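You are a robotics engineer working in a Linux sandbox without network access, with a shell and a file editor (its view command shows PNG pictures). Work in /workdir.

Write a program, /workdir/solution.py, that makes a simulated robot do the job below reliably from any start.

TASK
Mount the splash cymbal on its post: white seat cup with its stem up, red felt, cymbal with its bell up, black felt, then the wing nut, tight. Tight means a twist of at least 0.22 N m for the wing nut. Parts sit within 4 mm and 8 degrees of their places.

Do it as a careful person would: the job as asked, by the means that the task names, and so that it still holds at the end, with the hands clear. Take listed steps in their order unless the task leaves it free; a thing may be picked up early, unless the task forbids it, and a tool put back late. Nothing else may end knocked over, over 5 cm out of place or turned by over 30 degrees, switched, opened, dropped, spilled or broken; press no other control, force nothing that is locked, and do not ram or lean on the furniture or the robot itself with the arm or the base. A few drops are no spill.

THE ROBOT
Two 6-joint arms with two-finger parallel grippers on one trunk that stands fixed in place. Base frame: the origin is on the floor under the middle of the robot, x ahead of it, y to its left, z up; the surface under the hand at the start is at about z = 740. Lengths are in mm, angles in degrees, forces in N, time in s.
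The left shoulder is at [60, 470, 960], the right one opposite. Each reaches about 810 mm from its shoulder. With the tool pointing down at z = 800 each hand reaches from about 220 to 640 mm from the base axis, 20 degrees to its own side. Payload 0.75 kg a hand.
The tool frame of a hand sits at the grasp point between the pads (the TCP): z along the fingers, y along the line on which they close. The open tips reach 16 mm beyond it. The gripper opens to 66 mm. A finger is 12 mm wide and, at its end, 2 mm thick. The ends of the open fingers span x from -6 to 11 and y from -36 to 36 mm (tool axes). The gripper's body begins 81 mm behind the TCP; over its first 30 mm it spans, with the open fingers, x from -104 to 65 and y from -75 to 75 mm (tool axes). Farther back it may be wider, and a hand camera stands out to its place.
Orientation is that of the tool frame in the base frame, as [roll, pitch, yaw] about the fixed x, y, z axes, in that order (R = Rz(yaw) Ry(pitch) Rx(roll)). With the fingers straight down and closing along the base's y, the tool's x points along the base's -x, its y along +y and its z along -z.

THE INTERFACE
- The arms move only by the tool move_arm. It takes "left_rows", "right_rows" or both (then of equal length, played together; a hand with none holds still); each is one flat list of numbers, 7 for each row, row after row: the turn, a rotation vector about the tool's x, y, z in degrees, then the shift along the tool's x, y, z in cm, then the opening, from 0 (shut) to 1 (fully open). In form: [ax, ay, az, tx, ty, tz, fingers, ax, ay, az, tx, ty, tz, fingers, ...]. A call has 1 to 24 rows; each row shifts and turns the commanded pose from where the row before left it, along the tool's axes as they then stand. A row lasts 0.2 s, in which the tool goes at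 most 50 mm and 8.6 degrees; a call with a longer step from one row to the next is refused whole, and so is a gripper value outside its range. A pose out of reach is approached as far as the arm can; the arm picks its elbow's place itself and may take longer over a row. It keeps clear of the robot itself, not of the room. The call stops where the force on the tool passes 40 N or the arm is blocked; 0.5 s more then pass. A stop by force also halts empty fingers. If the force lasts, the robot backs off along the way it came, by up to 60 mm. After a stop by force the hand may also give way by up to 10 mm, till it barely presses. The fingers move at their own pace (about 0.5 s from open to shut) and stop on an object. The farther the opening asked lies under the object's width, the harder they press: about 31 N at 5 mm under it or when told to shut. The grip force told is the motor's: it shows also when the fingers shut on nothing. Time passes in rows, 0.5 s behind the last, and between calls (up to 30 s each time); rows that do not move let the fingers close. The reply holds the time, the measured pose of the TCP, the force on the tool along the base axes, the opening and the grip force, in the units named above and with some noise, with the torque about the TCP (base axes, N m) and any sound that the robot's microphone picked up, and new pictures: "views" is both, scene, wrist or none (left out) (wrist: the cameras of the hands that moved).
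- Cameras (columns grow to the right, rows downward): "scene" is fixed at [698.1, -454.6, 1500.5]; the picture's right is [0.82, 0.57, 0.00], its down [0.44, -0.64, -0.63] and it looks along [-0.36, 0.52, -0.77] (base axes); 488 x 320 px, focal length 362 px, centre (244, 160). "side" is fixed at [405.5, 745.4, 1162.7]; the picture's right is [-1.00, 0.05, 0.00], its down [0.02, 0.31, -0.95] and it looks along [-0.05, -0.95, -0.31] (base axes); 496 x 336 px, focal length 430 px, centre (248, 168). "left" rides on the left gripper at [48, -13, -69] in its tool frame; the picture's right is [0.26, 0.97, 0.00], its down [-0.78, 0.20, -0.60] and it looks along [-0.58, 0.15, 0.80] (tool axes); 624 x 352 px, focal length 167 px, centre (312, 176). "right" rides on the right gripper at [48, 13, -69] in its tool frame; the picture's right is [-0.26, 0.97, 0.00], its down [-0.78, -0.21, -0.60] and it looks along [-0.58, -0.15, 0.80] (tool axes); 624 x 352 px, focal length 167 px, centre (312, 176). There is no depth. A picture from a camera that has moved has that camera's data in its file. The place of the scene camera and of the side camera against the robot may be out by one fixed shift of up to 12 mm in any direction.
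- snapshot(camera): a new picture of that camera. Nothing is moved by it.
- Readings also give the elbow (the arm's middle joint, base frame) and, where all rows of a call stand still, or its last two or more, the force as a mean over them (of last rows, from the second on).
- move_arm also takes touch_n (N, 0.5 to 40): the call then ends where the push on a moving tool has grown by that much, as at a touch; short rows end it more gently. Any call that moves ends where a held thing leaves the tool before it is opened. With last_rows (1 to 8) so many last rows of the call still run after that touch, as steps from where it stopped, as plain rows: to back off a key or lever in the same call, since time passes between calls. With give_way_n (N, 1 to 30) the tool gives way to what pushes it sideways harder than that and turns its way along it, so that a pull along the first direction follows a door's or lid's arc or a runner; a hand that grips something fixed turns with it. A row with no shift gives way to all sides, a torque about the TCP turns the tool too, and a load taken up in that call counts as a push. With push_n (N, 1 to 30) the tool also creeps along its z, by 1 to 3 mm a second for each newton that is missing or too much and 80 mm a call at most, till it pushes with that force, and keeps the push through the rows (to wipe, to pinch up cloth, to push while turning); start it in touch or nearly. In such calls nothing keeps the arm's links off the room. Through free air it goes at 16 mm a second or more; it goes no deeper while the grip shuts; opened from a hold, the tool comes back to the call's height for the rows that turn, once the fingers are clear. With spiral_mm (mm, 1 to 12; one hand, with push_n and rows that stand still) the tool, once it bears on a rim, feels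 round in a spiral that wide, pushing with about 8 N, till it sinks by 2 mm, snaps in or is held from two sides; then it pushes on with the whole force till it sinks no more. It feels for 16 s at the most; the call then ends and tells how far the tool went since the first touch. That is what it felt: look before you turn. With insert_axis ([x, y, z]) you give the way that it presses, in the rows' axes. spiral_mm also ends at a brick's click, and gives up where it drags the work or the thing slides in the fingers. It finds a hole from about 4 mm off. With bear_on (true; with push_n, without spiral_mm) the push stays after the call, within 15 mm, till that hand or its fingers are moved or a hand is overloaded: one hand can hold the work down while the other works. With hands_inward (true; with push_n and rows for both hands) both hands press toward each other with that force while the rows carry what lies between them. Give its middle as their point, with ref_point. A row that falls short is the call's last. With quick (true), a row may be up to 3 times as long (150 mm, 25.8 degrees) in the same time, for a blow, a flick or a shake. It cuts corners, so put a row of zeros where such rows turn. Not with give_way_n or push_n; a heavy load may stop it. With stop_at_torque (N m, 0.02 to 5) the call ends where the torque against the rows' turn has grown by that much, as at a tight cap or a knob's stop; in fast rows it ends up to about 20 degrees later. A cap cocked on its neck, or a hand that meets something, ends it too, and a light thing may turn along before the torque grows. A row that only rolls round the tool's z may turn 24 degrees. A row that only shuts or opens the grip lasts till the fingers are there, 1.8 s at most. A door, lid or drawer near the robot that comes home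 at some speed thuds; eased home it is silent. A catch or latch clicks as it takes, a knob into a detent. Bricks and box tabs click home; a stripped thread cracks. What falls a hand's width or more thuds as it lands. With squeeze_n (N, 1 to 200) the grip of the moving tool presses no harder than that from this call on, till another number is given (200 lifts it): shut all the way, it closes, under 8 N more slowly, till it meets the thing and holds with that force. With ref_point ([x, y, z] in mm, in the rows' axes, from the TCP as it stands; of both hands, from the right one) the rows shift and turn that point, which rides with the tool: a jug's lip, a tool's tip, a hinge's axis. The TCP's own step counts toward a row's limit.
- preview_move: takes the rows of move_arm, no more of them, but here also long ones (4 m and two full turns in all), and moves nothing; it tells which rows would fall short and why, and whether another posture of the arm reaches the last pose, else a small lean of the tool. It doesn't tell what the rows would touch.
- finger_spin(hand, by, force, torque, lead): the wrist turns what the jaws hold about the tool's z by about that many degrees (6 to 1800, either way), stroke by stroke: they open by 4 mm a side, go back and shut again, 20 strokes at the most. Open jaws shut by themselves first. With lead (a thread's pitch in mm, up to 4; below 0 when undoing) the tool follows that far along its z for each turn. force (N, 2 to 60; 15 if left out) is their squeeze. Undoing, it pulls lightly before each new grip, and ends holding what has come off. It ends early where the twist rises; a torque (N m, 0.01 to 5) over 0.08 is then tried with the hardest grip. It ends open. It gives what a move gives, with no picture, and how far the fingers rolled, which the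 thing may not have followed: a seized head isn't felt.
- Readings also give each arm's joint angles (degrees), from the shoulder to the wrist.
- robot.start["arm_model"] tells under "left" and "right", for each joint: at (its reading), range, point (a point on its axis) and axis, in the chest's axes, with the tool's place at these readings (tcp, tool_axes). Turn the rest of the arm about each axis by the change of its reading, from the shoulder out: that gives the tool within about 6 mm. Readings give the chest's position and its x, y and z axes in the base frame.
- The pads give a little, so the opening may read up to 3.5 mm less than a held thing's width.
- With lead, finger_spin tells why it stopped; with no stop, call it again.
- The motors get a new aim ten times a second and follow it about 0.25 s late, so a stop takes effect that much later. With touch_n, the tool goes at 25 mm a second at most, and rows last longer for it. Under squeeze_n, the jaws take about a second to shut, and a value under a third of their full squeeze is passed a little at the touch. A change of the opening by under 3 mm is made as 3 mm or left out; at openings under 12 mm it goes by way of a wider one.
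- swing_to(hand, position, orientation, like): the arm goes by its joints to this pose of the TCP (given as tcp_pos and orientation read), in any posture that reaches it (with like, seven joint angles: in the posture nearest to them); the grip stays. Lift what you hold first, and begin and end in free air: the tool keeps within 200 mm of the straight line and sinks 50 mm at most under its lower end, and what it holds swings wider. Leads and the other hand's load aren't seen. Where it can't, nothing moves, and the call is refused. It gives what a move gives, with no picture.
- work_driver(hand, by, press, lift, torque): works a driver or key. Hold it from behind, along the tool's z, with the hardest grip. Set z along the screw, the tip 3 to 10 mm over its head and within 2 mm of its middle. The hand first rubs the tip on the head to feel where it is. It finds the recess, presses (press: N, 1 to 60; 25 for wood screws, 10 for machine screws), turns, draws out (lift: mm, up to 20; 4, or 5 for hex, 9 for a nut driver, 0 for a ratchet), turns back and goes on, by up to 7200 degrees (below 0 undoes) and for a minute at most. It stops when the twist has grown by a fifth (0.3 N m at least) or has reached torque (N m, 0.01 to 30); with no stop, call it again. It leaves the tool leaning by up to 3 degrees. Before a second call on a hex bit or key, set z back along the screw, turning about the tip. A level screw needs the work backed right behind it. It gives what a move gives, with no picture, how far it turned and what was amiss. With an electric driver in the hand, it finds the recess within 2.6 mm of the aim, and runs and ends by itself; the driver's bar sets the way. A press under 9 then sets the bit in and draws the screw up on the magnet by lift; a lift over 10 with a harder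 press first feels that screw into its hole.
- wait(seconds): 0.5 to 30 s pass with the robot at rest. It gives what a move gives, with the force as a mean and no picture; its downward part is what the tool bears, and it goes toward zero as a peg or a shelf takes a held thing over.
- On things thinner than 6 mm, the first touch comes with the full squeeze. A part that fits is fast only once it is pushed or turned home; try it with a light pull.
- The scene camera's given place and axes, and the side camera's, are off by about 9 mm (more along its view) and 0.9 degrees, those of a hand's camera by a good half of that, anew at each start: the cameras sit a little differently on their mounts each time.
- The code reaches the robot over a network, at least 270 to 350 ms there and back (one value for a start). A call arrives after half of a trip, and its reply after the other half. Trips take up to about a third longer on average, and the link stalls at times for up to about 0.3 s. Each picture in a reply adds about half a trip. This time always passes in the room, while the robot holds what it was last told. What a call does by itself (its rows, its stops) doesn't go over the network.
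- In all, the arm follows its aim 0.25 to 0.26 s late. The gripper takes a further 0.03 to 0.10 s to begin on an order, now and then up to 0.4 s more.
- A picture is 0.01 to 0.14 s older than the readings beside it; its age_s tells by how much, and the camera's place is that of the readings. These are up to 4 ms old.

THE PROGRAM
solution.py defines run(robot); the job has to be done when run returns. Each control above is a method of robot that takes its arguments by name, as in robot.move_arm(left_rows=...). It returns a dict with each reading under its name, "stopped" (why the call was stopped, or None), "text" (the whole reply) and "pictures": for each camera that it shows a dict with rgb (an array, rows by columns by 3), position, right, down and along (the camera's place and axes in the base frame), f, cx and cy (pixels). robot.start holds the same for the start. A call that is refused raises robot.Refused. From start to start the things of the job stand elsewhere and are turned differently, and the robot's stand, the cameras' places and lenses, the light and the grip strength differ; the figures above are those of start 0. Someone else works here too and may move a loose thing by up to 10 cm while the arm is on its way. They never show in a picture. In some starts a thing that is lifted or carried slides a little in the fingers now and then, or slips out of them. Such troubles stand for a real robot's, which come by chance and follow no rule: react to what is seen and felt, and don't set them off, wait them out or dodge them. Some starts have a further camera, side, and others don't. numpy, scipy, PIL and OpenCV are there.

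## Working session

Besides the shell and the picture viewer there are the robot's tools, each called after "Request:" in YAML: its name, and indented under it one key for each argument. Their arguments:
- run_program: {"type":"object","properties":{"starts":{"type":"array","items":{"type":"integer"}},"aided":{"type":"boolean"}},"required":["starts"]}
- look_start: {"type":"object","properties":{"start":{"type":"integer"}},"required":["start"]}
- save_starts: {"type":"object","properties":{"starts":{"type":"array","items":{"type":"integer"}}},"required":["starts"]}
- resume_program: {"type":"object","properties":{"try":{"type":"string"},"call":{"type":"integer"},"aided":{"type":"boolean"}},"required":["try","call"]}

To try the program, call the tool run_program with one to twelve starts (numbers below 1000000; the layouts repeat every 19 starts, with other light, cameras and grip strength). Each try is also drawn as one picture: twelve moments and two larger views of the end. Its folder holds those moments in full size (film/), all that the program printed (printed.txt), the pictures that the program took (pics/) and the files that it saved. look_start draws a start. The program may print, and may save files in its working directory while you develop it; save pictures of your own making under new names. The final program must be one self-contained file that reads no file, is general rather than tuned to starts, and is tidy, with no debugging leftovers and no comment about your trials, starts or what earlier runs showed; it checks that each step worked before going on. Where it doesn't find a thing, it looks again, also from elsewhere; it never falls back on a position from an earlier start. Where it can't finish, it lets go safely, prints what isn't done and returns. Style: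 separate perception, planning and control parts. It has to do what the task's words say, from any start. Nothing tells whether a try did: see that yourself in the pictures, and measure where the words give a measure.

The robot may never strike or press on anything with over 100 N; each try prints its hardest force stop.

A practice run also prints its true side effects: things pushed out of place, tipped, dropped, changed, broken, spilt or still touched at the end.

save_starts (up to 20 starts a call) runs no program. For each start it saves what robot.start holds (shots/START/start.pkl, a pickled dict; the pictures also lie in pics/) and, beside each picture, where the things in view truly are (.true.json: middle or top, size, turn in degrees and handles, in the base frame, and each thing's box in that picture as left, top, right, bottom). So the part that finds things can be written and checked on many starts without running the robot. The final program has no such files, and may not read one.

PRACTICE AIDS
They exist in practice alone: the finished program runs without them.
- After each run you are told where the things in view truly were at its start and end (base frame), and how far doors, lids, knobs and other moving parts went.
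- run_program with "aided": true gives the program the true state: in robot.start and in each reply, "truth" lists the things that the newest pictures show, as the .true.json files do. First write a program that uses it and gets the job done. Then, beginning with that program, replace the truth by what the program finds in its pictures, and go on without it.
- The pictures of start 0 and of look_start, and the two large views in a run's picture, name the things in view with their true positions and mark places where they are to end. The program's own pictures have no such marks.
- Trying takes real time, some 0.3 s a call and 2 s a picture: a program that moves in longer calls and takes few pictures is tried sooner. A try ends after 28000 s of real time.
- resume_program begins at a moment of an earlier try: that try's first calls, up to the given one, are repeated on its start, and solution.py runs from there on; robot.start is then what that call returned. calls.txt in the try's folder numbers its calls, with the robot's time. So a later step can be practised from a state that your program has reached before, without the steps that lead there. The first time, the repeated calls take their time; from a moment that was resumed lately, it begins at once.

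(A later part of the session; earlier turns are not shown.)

View /workdir/v/a.png

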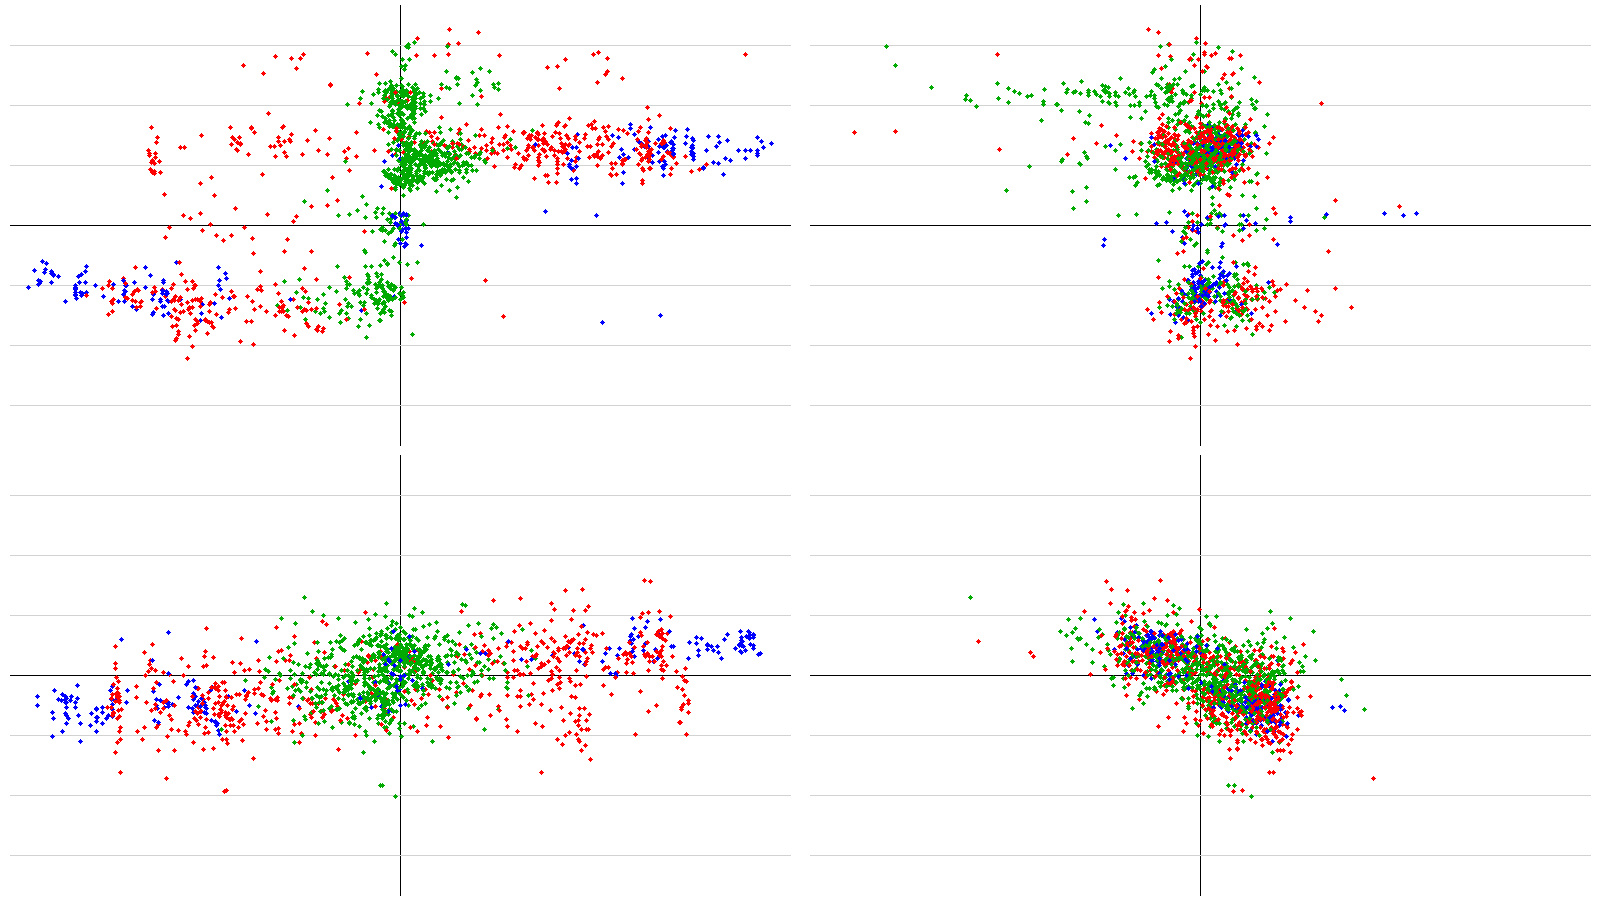

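```bash
cd /workdir; ls; wc -l src/*; cat src/d_control.py
```

```text
d.sh
dev
mk.sh
pics
postpos.py
posts.json
rs.sh
runs
shots
solution.py
src
src_old
start0
survey.py
v
  205 src/a_geometry.py
  122 src/b1_shapes.py
  324 src/b2_pictures.py
  250 src/b3_world.py
  356 src/c_planning.py
  148 src/d_control.py
  533 src/e_job.py
 1938 total


# ======================================================================================
# Control
# ======================================================================================

class Setback(Exception):
    """A step went wrong in a way that is worth another attempt."""


class Deadlock(Exception):
    """The job cannot be finished."""


class Arm:
    """Moves one arm. Goals are true poses of the fingers; the joints' sag and friction are allowed for."""

    def __init__(self, robot, side, world):
        self.robot, self.side, self.world = robot, side, world
        self.kinematics = world.kinematics[side]
        self._note(robot.start)
        picture = Picture(robot.start["pictures"][side])
        self.camera_as_read = inv(self.read) @ picture.pose
        self.mount = inv(find_fingers(picture, self.read, self.opening)[0]) @ picture.pose
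        self.trim, self.lead, self.target = np.zeros(6), np.zeros(6), self.q
        self.aim = self.q - self._sag(self.q)
        self.fingers = 1.0

    def _note(self, reply):
        value = lambda key: np.array(reply[f"{self.side}_{key}"], float)
        self.read = pose(Rotation.from_euler("xyz", value("orientation"), degrees=True).as_matrix(), value("tcp_pos"))
        self.q = self.kinematics.inverse(self.read, value("joint angles")[Kinematics.JOINTS])
        self.opening = float(value("opening"))
        self.twist = value("ft_torque") @ self.read[:3, 2]
        self.stopped = reply.get("stopped")

    @property
    def pose(self):
        return self.world.true_pose(self.side, self.read, self.q)

    def _send(self, rows, **options):
        """Play rows of turn and shift; False if the robot stopped them."""
        for first in range(0, len(rows), 24):
            flat = [float(x) for row in rows[first:first + 24] for x in (*row, self.fingers)]
            self._note(self.robot.move_arm(**{f"{self.side}_rows": flat}, views="none", **options))
            if self.stopped:
                self.aim = self.q.copy()
                return False
        return True

    def _play(self, aims):
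        """Command these joint angles one after another."""
        rows, last = [], self.kinematics.forward(self.aim)
        for aim in aims:
            T = self.kinematics.forward(aim)
            turn, move = rotvec(last[:3, :3].T @ T[:3, :3]), apply(inv(last), T[:3, 3])
            count = int(max(norm(move) / 48, norm(turn) / 8.4)) + 1
            rows += [np.r_[turn / count, rot(-turn * i / count) @ move / count / 10] for i in range(count)]
            last = T
        self.aim = aims[-1]
        return self._send(rows)

    def _track(self, path):
        """Bring the joints through these angles, with their aims ahead of them by their friction."""
        lead, aims = np.clip((self.aim + self._sag(self.q) - self.q) / self._friction(self.q), -1, 1), []
        for before, q in zip([self.q, *path], path):
            lead = np.clip(lead + (q - before) / 0.06, -1, 1)
            aims.append(np.clip(q - self._sag(q) + lead * self._friction(q), *self.kinematics.range.T))
        self.lead, self.target = lead, path[-1]
        return self._play(aims)

    def _command(self, aim):
        aim = np.clip(aim, *self.kinematics.range.T)
        T = self.kinematics.forward(aim)
        self._note(self.robot.swing_to(
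            hand=self.side, position=T[:3, 3].tolist(), like=np.insert(aim, 2, 0).tolist(),
            orientation=Rotation.from_matrix(T[:3, :3]).as_euler("xyz", degrees=True).tolist()))
        self.aim = self.q.copy() if self.stopped else aim

    def _sag(self, q):
        shoulder, elbow = self.kinematics.gravity(q)[:2]
        return self.trim + [0, 0.15 + 0.17 * shoulder, 0.1 * elbow, 0, 0, 0]

    def _friction(self, q):
        """By how much friction makes the joints trail their aims."""
        return np.array([0.17, 0.6 + 0.075 * abs(self.kinematics.gravity(q)[0]), 0.45, 0.2, 0.25, 0.22])

    def relax(self):
        """Stay here and press on nothing."""
        self._command(self.q - self._sag(self.q))

    def swing(self, q):
        """Go through free air to the joint angles q, straight in the joints; a refused swing is halved."""
        travel, self.trim = q - self.q, np.zeros(6)
        try:
            self._command(q - self._sag(q) + self._friction(q) * np.tanh(travel / 0.1))
        except self.robot.Refused:
            if abs(travel).max() < 8:
                raise Setback("a swing was refused") from None
            self.swing(q - travel / 2)
            self.swing(q)
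        if self.stopped:
            raise Setback(self.stopped)

    def line(self, goal, pace=12.0, free=True):
        """Go straight to the goal, by about pace mm a row; False if stopped, which in free air is a setback."""
        step, path = gap(self.pose, goal), [self.q]
        count = int(max(norm(step[3:]), 3 * norm(step[:3])) / pace) + 1
        for T in between(self.pose, goal, np.arange(1, count + 1) / count):
            path.append(self.world.reading_for(self.side, T, path[-1]))
        if not self._track(path[1:]) and free:
            raise Setback(self.stopped)
        return not self.stopped

    def settle(self, goal, tolerance=1.5):
        """After a line through free air, come to the goal anew, allowing for what the joints were off."""
        for _ in range(2):
            if not self.stopped and norm(gap(self.pose, goal)[3:]) > tolerance:
                self.trim = np.clip(self.trim + self.q - self.target, -0.7, 0.7)
                q = self.world.reading_for(self.side, goal, self.q)
                self._track([q - back * self.lead for back in (0.3, 0.3, 0.3, 0.15, 0, 0)])

    def sink(self, goal):
        """Come down to the goal by shoulder and elbow, so that their friction holds the hand down."""
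        q = self.world.reading_for(self.side, goal, self.q)
        self._track([q - [0, back, back, 0, 0, 0] for back in (0.8, 0.8, 0.8, 0.8, 0.6, 0.4, 0.2, 0, 0)])

    def roll(self, angle, pace=20.0, **options):
        """Turn the hand about its fingers, by pace degrees a row; False if stopped."""
        count = int(np.ceil(abs(angle) / pace))
        self.aim = self.aim + self.kinematics.signs * [0, 0, 0, 0, 0, angle]
        return self._send([np.r_[Z * angle / count, 0, 0, 0] for _ in range(count)], **options)

    def seek(self, push, width):
        """Press down and feel round for a hole."""
        self._send([np.zeros(6)] * 4, push_n=push, spiral_mm=width, insert_axis=(-self.pose[2, :3]).tolist())
        self.relax()

    def grip(self, opening, **options):
        self.fingers = float(np.clip(opening / FULL_OPENING, 0, 1))
        self._send([np.zeros(6)], **options)

    def photograph(self):
        """A view from the hand; the readings are brought up to date with it."""
        data = self.robot.snapshot(camera=self.side)["pictures"][self.side]
        self.read = camera_pose(data) @ inv(self.camera_as_read)
        self.q = self.kinematics.inverse(self.read, self.q)
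        return self.world.aim(View(data, self.side, self.read, self.q, self.opening, self.mount))
```

```bash
cd /workdir; cat src/e_job.py
```

```text
@dataclass
class Load:
    """A part in a hand. held is its pose in the tool frame; way_back puts it back and leaves it."""
    name: str
    arm: Arm
    grasp: Grasp
    held: np.ndarray
    way_back: list

    @property
    def pose(self):
        return self.arm.pose @ self.held

    @property
    def gripped(self):
        return self.arm.opening > 0.55 * self.grasp.width


class Cell:
    """Both arms with what is known of the room: travelling, looking and searching."""

    PARKING = (320, 450, 1090)
    # For the left hand, and mirrored for the right: its place, its tilt, and the way its camera faces.
    SURVEY = [(360, 300, 1050, 5, 25), (400, 130, 1050, 15, -5), (400, 90, 1042, 8, 95),
              (470, 140, 1045, 10, -20), (400, 90, 1042, 8, -100), (335, -20, 1042, 17, -25)]
    SEARCH = [(x, y) for y in (0, -150, 150, -300, 300) for x in (400, 550)]

    def __init__(self, robot):
        chest = np.round(robot.start["chest position"], -1)
        self.world = World({side: Kinematics(robot.start["arm_model"][side], chest) for side in SIDES})
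        self.arms = {side: Arm(robot, side, self.world) for side in SIDES}
        self.height_map = HeightMap()
        self.load = None
        self.parked = {}
        for side, mirror in zip(SIDES, (1, -1)):
            T = pose(hand_axes(0), np.multiply(self.PARKING, [1, mirror, 1]))
            self.parked[side] = min(self.world.kinematics[side].postures(T), key=lambda q: abs(q[3]))

    def other(self, arm):
        return self.arms[SIDES[arm.side == "left"]]

    def room(self, *without):
        """The room with the idle arm parked."""
        return Room(self.world, self.height_map, self.world.things(without), self.parked)

    def room_now(self, arm):
        """The room for an arm, with the other arm and its load where they are."""
        carried = [(SHAPES[self.load.name], self.load.pose)] if self.load and self.load.arm is not arm else []
        return Room(self.world, self.height_map, self.world.things() + carried,
                    {side: self.arms[side].q for side in SIDES})

    # ---- travelling

    def _swing(self, arm, goal):
        for q in self.room_now(arm).route(arm.side, arm.q, goal, arm.opening):
            arm.swing(q)

    def park(self, arm):
        if abs(arm.q - self.parked[arm.side]).max() > 6:
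            self._swing(arm, self.parked[arm.side])

    def travel(self, arm, path):
        """Bring a hand to the start of a path. The other arm makes way, unless it holds a part."""
        if not self.load or self.load.arm is arm:
            self.park(self.other(arm))
        self._swing(arm, self.room().posture(arm.side, path))

    def rise(self, arm, height=165):
        """Lift the finger tips to this height over the table."""
        lift = TABLE + height - apply(arm.pose, TIP)[2]
        if lift > 5:
            arm.line(self.room().raised(arm.side, arm.pose, lift), 14)

    # ---- looking

    def look(self, arm, hidden_by=()):
        """A view, learnt from, and for each landmark in it whether it is there."""
        view = arm.photograph()
        for shape, T in hidden_by:
            view.cover(apply(T, shape.corners), 6)
        return view, self.world.observe(view)

    def look_at(self, target, distance, sides=SIDES, used=None):
        """A view of the target from a pose other than the used ones, to which it is added."""
        used = [] if used is None else used
        mounts = {side: arm.mount for side, arm in self.arms.items()}
        side, T = self.room().viewpoint(sides, mounts, target, distance, (25, 35, 45, 55), used)
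        used.append(T)
        self.travel(self.arms[side], [T])
        self.arms[side].grip(FULL_OPENING)
        return self.look(self.arms[side])[0]

    def survey(self):
        """Look over the whole table: find the round things, the free room, and the errors of the arms."""
        world, views = self.world, []
        for side, mirror in zip(SIDES, (1, -1)):
            for x, y, z, tilt, facing in self.SURVEY:
                point = np.array([x, y * mirror, z])
                heading = heading_of(point - world.kinematics[side].shoulder)
                self.travel(self.arms[side], [pose(hand_axes(heading, tilt, heading - facing * mirror), point)])
                views.append(self.arms[side].photograph())
        anywhere = np.array(list(product(range(250, 700, 6), range(-440, 440, 6))), float)
        for name in (POST, CYMBAL, RED, BLACK, CUP):
            world.find(name, views, anywhere)
        sightings = [world.observe(view) for view in views]
        for name in list(world.attitudes):
            if sum(2 * there[name] - 1 for there in sightings if name in there) <= 0:
                world.forget(name)
        self.height_map.carve([world.aim(view) for view in views], world.things())
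        return views

    def inspect(self, name, sides=SIDES):
        """Look at a thing from near and note how it lies. Returns its likeness, or 0 if it is not there."""
        world = self.world
        view = self.look_at(world.middle(name), 130 + 1.8 * SHAPES[name].radius, sides)
        match = world.match(name, view, [shift(world.middle(name) * [1, 1, 0]) @ T for T in attitudes(name, True)], 16)
        if not match or match.score < RECOGNISED[name]:
            world.forget(name)
            return 0.0
        world.put(name, match.pose, 3)
        return match.score

    def locate(self, name, views=(), near=None):
        """Find a thing: in the views, at and round the place near, or anywhere on the table."""
        world, used, doubtful, places = self.world, [], [], self.height_map.table_places()
        targets = [near] * (0 if near is None else 3) + self.SEARCH
        if near is not None:
            world.put(name, shift([*near[:2], TABLE + ON_REST * (name == CYMBAL)]), 20)
            self.inspect(name)
        for _ in range(3 * len(targets)):
            if name in world.attitudes:
                break
            if world.find(name, views, places, fallen=True):
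                places = places[norm(places - world.middle(name)[:2]) > 25]
                if 0 < (likeness := self.inspect(name)) < CERTAIN[name]:
                    doubtful.append(Match(likeness, world.place(name)))
                    world.forget(name)
            elif targets:
                views = [self.look_at(np.r_[targets.pop(0)[:2], TABLE], 230 + 1.5 * SHAPES[name].radius, used=used)]
        if name not in world.attitudes:
            if not doubtful:
                raise Deadlock(f"the {name} was not found")
            world.put(name, best_of(doubtful).pose, 3)
        self.height_map.carve([], world.things())

    def confirm(self, name, arm):
        """Look at a thing that the hand is about to take; a setback if it has gone."""
        world = self.world
        view, there = self.look(arm)
        if not world.is_landmark(name):
            poses = [turn_about(world.middle(name), Z * angle) @ world.place(name) for angle in range(-12, 13, 4)]
            match = world.match(name, view, poses, 7)
            there[name] = not match or match.score > 0.65 * RECOGNISED[name]
            if match and there[name]:
                world.put(name, match.pose, 3)
        if not there.get(name, True):
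            raise Setback("it is no longer where it was")


# ======================================================================================
# The job
# ======================================================================================

class Job(Cell):
    """The steps of the job. Each takes a part's name and tells whether it is done."""

    ATTEMPTS = 10
    TWIST = 0.5  # N m at which a stroke on the nut ends

    def __init__(self, robot):
        super().__init__(robot)
        self.reserved = []
        self.last_at = {}
        self.tight = False

    def run(self):
        self.find_all(self.survey())
        self.clear_way()
        for name in PARTS:
            self.persist(name, {CYMBAL: self.mount_cymbal, NUT: self.fasten}.get(name, self.mount))

    def finish(self):
        """Let go and park both arms."""
        for _ in range(3):
            with suppress(Setback):
                self.let_go()
                for arm in self.arms.values():
                    self.park(arm)
                return

    def unfinished(self):
        return [f"{name} not mounted" for name in PARTS if name not in self.world.on_post] + \
            ["wing nut not tight"] * (not self.tight)

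    def find_all(self, views):
        for name in (POST, *PARTS):
            if name not in self.world.attitudes:
                self.locate(name, views)
        self.world.tie(REST, CYMBAL, shift(Z * TABLE), 1.0)

    def persist(self, name, step):
        """Repeat a step until it is done, finding its part anew after setbacks."""
        for _ in range(self.ATTEMPTS):
            try:
                if name not in self.world.attitudes:
                    self.let_go()
                    self.find_again(name)
                self.last_at[name] = self.world.middle(name)
                if step(name):
                    return
            except Setback as setback:
                print(f"{name}: {setback}; trying again")
                self.world.forget(name)
        raise Deadlock(f"the {name} could not be handled")

    def find_again(self, name):
        near, seat, used = self.last_at.get(name), self.seat(name)[:3, 3], []
        for _ in range(2 if near is not None and norm((near - seat)[:2]) < 30 else 0):
            if name not in self.world.attitudes:
                self.sits(name, self.look_at(seat, 110 + 1.8 * SHAPES[name].radius, used=used))
        if name not in self.world.attitudes:
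            self.locate(name, near=near)

    def let_go(self):
        """Put back whatever is held, and lift the hands clear."""
        load = self.load
        if load and load.gripped:
            self.rise(load.arm)
            self.lower(load.arm, load.way_back[0])
        if load:
            self.last_at[load.name] = apply(load.pose, SHAPES[load.name].middle)
            self.release(load.way_back[1:] if load.gripped else [])
        for arm in self.arms.values():
            self.rise(arm)
            arm.grip(FULL_OPENING)

    def release(self, way_out=()):
        """Open the hand that holds the load, and draw it back through the poses."""
        load, self.load = self.load, None
        load.arm.grip(load.grasp.opening)
        for T in way_out:
            load.arm.line(T, 6)

    def lower(self, arm, goal):
        """Bring a hand down to a goal on the table."""
        path = [self.room().raised(arm.side, goal, height) for height in (150, 20, 0)]
        self.travel(arm, path)
        arm.line(path[1])
        arm.line(goal, 3, free=False)

    # ---- the post

    def seat(self, name, height=None):
        return shift([*self.world.place(POST)[:2, 3], TABLE + (SEATS[name] if height is None else height)])

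    def stack_under(self, name):
        return [(SHAPES[POST], self.world.place(POST))] + \
            [(SHAPES[under], self.seat(under)) for under in PARTS[:PARTS.index(name)]]

    def sits(self, name, view):
        """Whether the view shows the part at its seat or, the nut, on its thread; notes one stuck higher up."""
        world, seat = self.world, self.seat(name)
        if name == CYMBAL:
            T, share = fit_cymbal(view, seat, world.things([name]))
            if share > 0.4 and norm(apply(T, HOLE) - apply(seat, HOLE)) < 6:
                world.stack(name, T if angle_between(T[:3, 2], Z) > 2.5 else seat)
        else:
            score, T = find_on_post(name, view, seat, world.things([name])) or (0, seat)
            if score > 0.6 * RECOGNISED[name]:
                if name == NUT or T[2, 3] < seat[2, 3] + 3.5:
                    world.stack(name, T if name == NUT else seat)
                else:
                    world.tie(name, POST, shift(Z * T[2, 3]), 0.8)
        return name in world.on_post

    # ---- the small parts

    def plan(self, name):
        at_post = self.room(POST, *PARTS[:PARTS.index(name) + 1])
        reserved = self.reserved if name in (BLACK, NUT) and CYMBAL not in self.world.on_post else []
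        move = plan_part(name, self.world.place(name), self.seat(name), self.room(name),
                         at_post.furnished(self.stack_under(name)), at_post, reserved)
        if move.cost > HOPELESS:
            raise Setback("it lies where no hand can take it")
        return move

    def make_ready(self, name):
        """Bring a part a move nearer to standing where it can be taken for mounting."""
        move = self.plan(name)
        if not move.mounts:
            self.put_down(self.take(name, move), move.goal)
        return move.mounts

    def mount(self, name):
        if name not in self.world.on_post:
            move = self.plan(name)
            (self.put_on if move.mounts else self.put_down)(self.take(name, move), move.goal)
        return name in self.world.on_post

    def take(self, name, move):
        world, room, grasp = self.world, self.room(), move.grasp
        arm, spin = self.arms[grasp.side], inv(world.place(name)) @ move.start
        hand = lambda height: room.raised(arm.side, world.place(name) @ spin @ grasp.hand, height)
        self.travel(arm, [hand(height) for height in (150, 45, 0)])
        arm.grip(grasp.opening)
        self.confirm(name, arm)
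        for height, pace in ((50, 12), (15, 6)):
            arm.line(hand(height), pace)
            self.confirm(name, arm)
        arm.settle(hand(15), 2.5)
        if not arm.line(hand(0), 4, free=False) or gap(hand(0), arm.pose)[5] > 5:
            raise Setback("the fingers did not get down")
        home, held = arm.pose, inv(arm.pose) @ world.place(name) @ spin
        held[1, 3] = inv(grasp.hand)[1, 3]
        for squeeze in (4, 6, 9) if name in FELTS else (200,):
            if arm.opening > grasp.width + 7:
                arm.grip(0, squeeze_n=squeeze)
        if abs(arm.opening - grasp.width) > 7:
            arm.grip(grasp.opening)
            raise Setback("the grip missed")
        world.forget(name)
        self.load = Load(name, arm, grasp, held, [shift(2 * Z) @ home])
        arm.line(room.raised(arm.side, home, 40), 10)
        self.see_load()
        self.rise(arm)
        return self.load

    def see_load(self):
        """Measure how the part sits in the fingers; a setback if it is gone."""
        load = self.load
        shape = shape_in_hand(load.name, load.arm.opening)
        view = self.look(load.arm, [(shape, load.pose)])[0]
        T, share = fit_in_hand(view, shape, load.pose, self.world.things())
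        if not load.gripped:
            raise Setback("it slipped out of the fingers")
        if share > 0.4:
            load.held = inv(load.arm.pose) @ T

    def put_down(self, load, goal):
        self.lower(load.arm, shift(0.5 * Z) @ goal @ inv(load.held))
        if not load.gripped:
            raise Setback("it slipped out of the fingers")
        self.release()
        self.last_at[load.name] = apply(goal, SHAPES[load.name].middle)
        self.rise(load.arm)
        self.locate(load.name, near=self.last_at[load.name])

    def put_on(self, load, goal):
        """Thread the part onto the rod, lower it to its seat, let go and see that it sits there."""
        name, arm, spin = load.name, load.arm, pose(goal[:3, :3])
        over = lambda height, aside=(0, 0, 0): shift(aside) @ self.seat(name, height) @ spin @ inv(load.held)
        height = lambda: load.pose[2, 3] - TABLE
        self.travel(arm, [over(152), over(SEATS[name])])
        entered = 107 if name in FELTS else 113
        for aside in [(0, 0, 0), (0, 0, 0), *ring(2.5, 0, 4)]:
            arm.line(over(132), 6)
            self.see_load()
            arm.line(over(123, aside), 3)
            arm.settle(over(123, aside))
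            arm.line(over(entered, aside), 2.5, free=False)
            if name == NUT or name == CUP and height() > entered + 2.5:
                arm.seek(5, 4)
            felt_height = height()
            self.see_load()
            if max(felt_height, height()) < entered + 2.5 and norm(gap(load.pose, self.seat(name))[3:5]) < 8:
                break
        else:
            raise Setback("it would not go onto the rod")
        for stop in () if name == NUT else (98, SEATS[name] + 1):
            arm.line(over(stop), 3, free=False)
            if name == CUP and height() > stop + 2.5:
                arm.seek(5, 4)
        self.last_at[name] = goal[:3, 3]
        self.release()
        self.rise(arm, 150)
        if not self.sits(name, self.look(arm)[0]):
            self.world.forget(name)

    # ---- the cymbal

    def plan_cymbal(self, *ignored):
        rest = [(SHAPES[REST], self.world.place(REST))]
        return plan_cymbal(self.world.place(CYMBAL), self.seat(CYMBAL)[:3, 3],
                           self.room(POST, REST, *PARTS[:3], *ignored), self.stack_under(CYMBAL), rest)

    def clear_way(self):
        """Stand the last two parts up, out of the way of the hand that will take the cymbal."""
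        grip, freer = self.plan_cymbal(NUT), self.plan_cymbal(NUT, BLACK)
        self.reserved = (freer if freer.cost + EXTRA_MOVE < grip.cost else grip).corridor(self.world.place(CYMBAL))
        for name in (NUT, BLACK):
            self.persist(name, self.make_ready)

    def mount_cymbal(self, name):
        world = self.world
        if name in world.on_post:
            return True
        for other in (BLACK, NUT):
            self.locate(other, near=self.last_at[other])
        grip = self.plan_cymbal()
        if grip.cost > self.plan_cymbal(NUT, BLACK).cost + 2 * EXTRA_MOVE:
            self.clear_way()
            grip = self.plan_cymbal()
        if grip.cost > HOPELESS:
            raise Setback("it lies where no hand can take it")
        if self.inspect(name, [grip.side]):
            world.tie(REST, CYMBAL, shift(Z * TABLE), 1.0)
            self.hang(self.pinch(grip), grip)
        return name in world.on_post

    def pinch(self, grip):
        """Take the cymbal off its rest and carry it over the post."""
        world, arm, post = self.world, self.arms[grip.side], self.seat(CYMBAL)[:3, 3]
        approach = lambda: grip.approach(world.place(CYMBAL))
        self.travel(arm, grip.whole_way(world.place(CYMBAL), post))
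        arm.grip(grip.OPENING)
        for stage, pace in ((1, 12), (2, 5)):
            self.confirm(CYMBAL, arm)
            arm.line(approach()[stage], pace)
        self.look(arm)
        arm.settle(approach()[2], 2.5)
        arm.line(approach()[3], 5, free=False)
        place = world.place(CYMBAL)
        world.forget(CYMBAL)
        self.load = Load(CYMBAL, arm, Grasp(grip.side, inv(grip.held()), grip.RELEASE, 1.0), grip.held(), grip.way_back(place))
        arm.grip(0, squeeze_n=8)
        arm.line(self.load.way_back[0], 3, free=False)
        arm.grip(0, squeeze_n=200)
        carry = grip.carry(place, post)
        for T, pace in ((carry[0], 6), (carry[-1], 14)):
            if not self.load.gripped:
                raise Setback("it slipped out of the fingers")
            arm.line(T, pace)
        return self.load

    def see_cymbal(self, watcher):
        """Measure how the cymbal hangs in the other hand's fingers; a setback if it is gone."""
        load = self.load
        view = self.look(watcher, [(SHAPES[CYMBAL], load.pose)])[0]
        T, share = fit_cymbal(view, load.pose, [(finger_shape(load.arm.opening), load.arm.pose)] + self.world.things())
        if share < 0.4:
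            raise Setback("it is not seen in the fingers")
        load.held = inv(load.arm.pose) @ T

    def hang(self, load, grip):
        """Lower the cymbal onto the post under the eye of the other hand's camera."""
        arm, watcher, R = load.arm, self.other(load.arm), load.arm.pose[:3, :3]
        over = lambda height: hand_at(self.seat(CYMBAL, height)[:3, 3], R, apply(load.held, HOLE))
        self.travel(watcher, [self.room_now(watcher).viewpoint(
            [watcher.side], {watcher.side: watcher.mount}, self.seat(CYMBAL, 85)[:3, 3], 260, (42, 50, 58))[1]])
        self.see_cymbal(watcher)
        for _ in range(4):
            arm.line(over(132), 6)
            self.see_cymbal(watcher)
            arm.line(over(122), 3)
            arm.settle(over(122))
            arm.line(over(108), 3, free=False)
            self.see_cymbal(watcher)
            if apply(load.pose, HOLE)[2] < TABLE + 113:
                break
        else:
            raise Setback("it would not go onto the rod")
        arm.line(over(100), 3, free=False)
        self.see_cymbal(watcher)
        arm.line(over(94), 3, free=False)
        self.last_at[CYMBAL] = self.seat(CYMBAL)[:3, 3]
        self.release(grip.release(self.seat(CYMBAL)[:3, 3])[2:])
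        self.sits(CYMBAL, self.look(watcher, [(SHAPES[CYMBAL], self.seat(CYMBAL))])[0])
        self.park(watcher)

    # ---- the nut

    def fasten(self, name):
        """Mount the nut and turn it stroke by stroke; where a stroke fails, the other arm takes over."""
        if not self.mount(name):
            return False
        nut = self.world.place(NUT)
        forks, arm = plan_forks(nut, self.room(NUT, POST, CUP, RED, BLACK)), None
        for _ in range(30):
            fork = forks[0]
            if arm is not self.arms[fork.side]:
                self.let_go()
                arm = self.arms[fork.side]
                self.travel(arm, fork.sweep(nut))
                nut = self.see_nut(arm)
            locked = self.stroke(arm, fork, nut)
            nut = self.see_nut(arm)
            if locked and nut[2, 3] < TABLE + SEATS[NUT] + 3.5:
                self.tight = True
                return True
            if abs(wrap(fork.roll(nut) + fork.CONTACT - fork.LAST_ROLL, 180)) > 25:
                forks.reverse()
        raise Deadlock("the nut does not get tight")

    def see_nut(self, arm):
        view = self.look(arm)[0]
        self.world.forget(NUT)
        if not self.sits(NUT, view):
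            raise Setback("it is not seen on the rod")
        return self.world.place(NUT)

    def stroke(self, arm, fork, nut):
        """Push the wings round clockwise; True if twice in the same place they stood the full twist."""
        first, stops, locked = fork.first_roll(nut), [], False
        arm.roll(first - fork.roll(arm.pose))
        arm.sink(fork.hand(nut, first))
        arm.grip(fork.opening)
        centred = arm.pose
        for _ in range(12):
            remaining = fork.LAST_ROLL - fork.roll(arm.pose)
            arm.roll(min(remaining, 48), 2, stop_at_torque=self.TWIST)
            if norm(gap(centred, arm.pose)[3:5]) > 9 or not arm.stopped and remaining < 48:
                break
            if arm.stopped and "torque" in arm.stopped:
                stops.append(fork.roll(arm.pose))
                locked = len(stops) > 1 and abs(stops[-1] - stops[-2]) < 2
            if locked:
                break
            if arm.stopped or abs(arm.twist) > 0.2:
                arm.roll(-8, 4)
        arm.roll(-25, 8)
        arm.grip(FULL_OPENING)
        return locked


def run(robot):
    job = Job(robot)
    try:
        job.run()
    except (Deadlock, Setback, robot.Refused) as problem:
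        print(f"Stopped: {problem}. Not done: {', '.join(job.unfinished())}.")
    job.finish()
```

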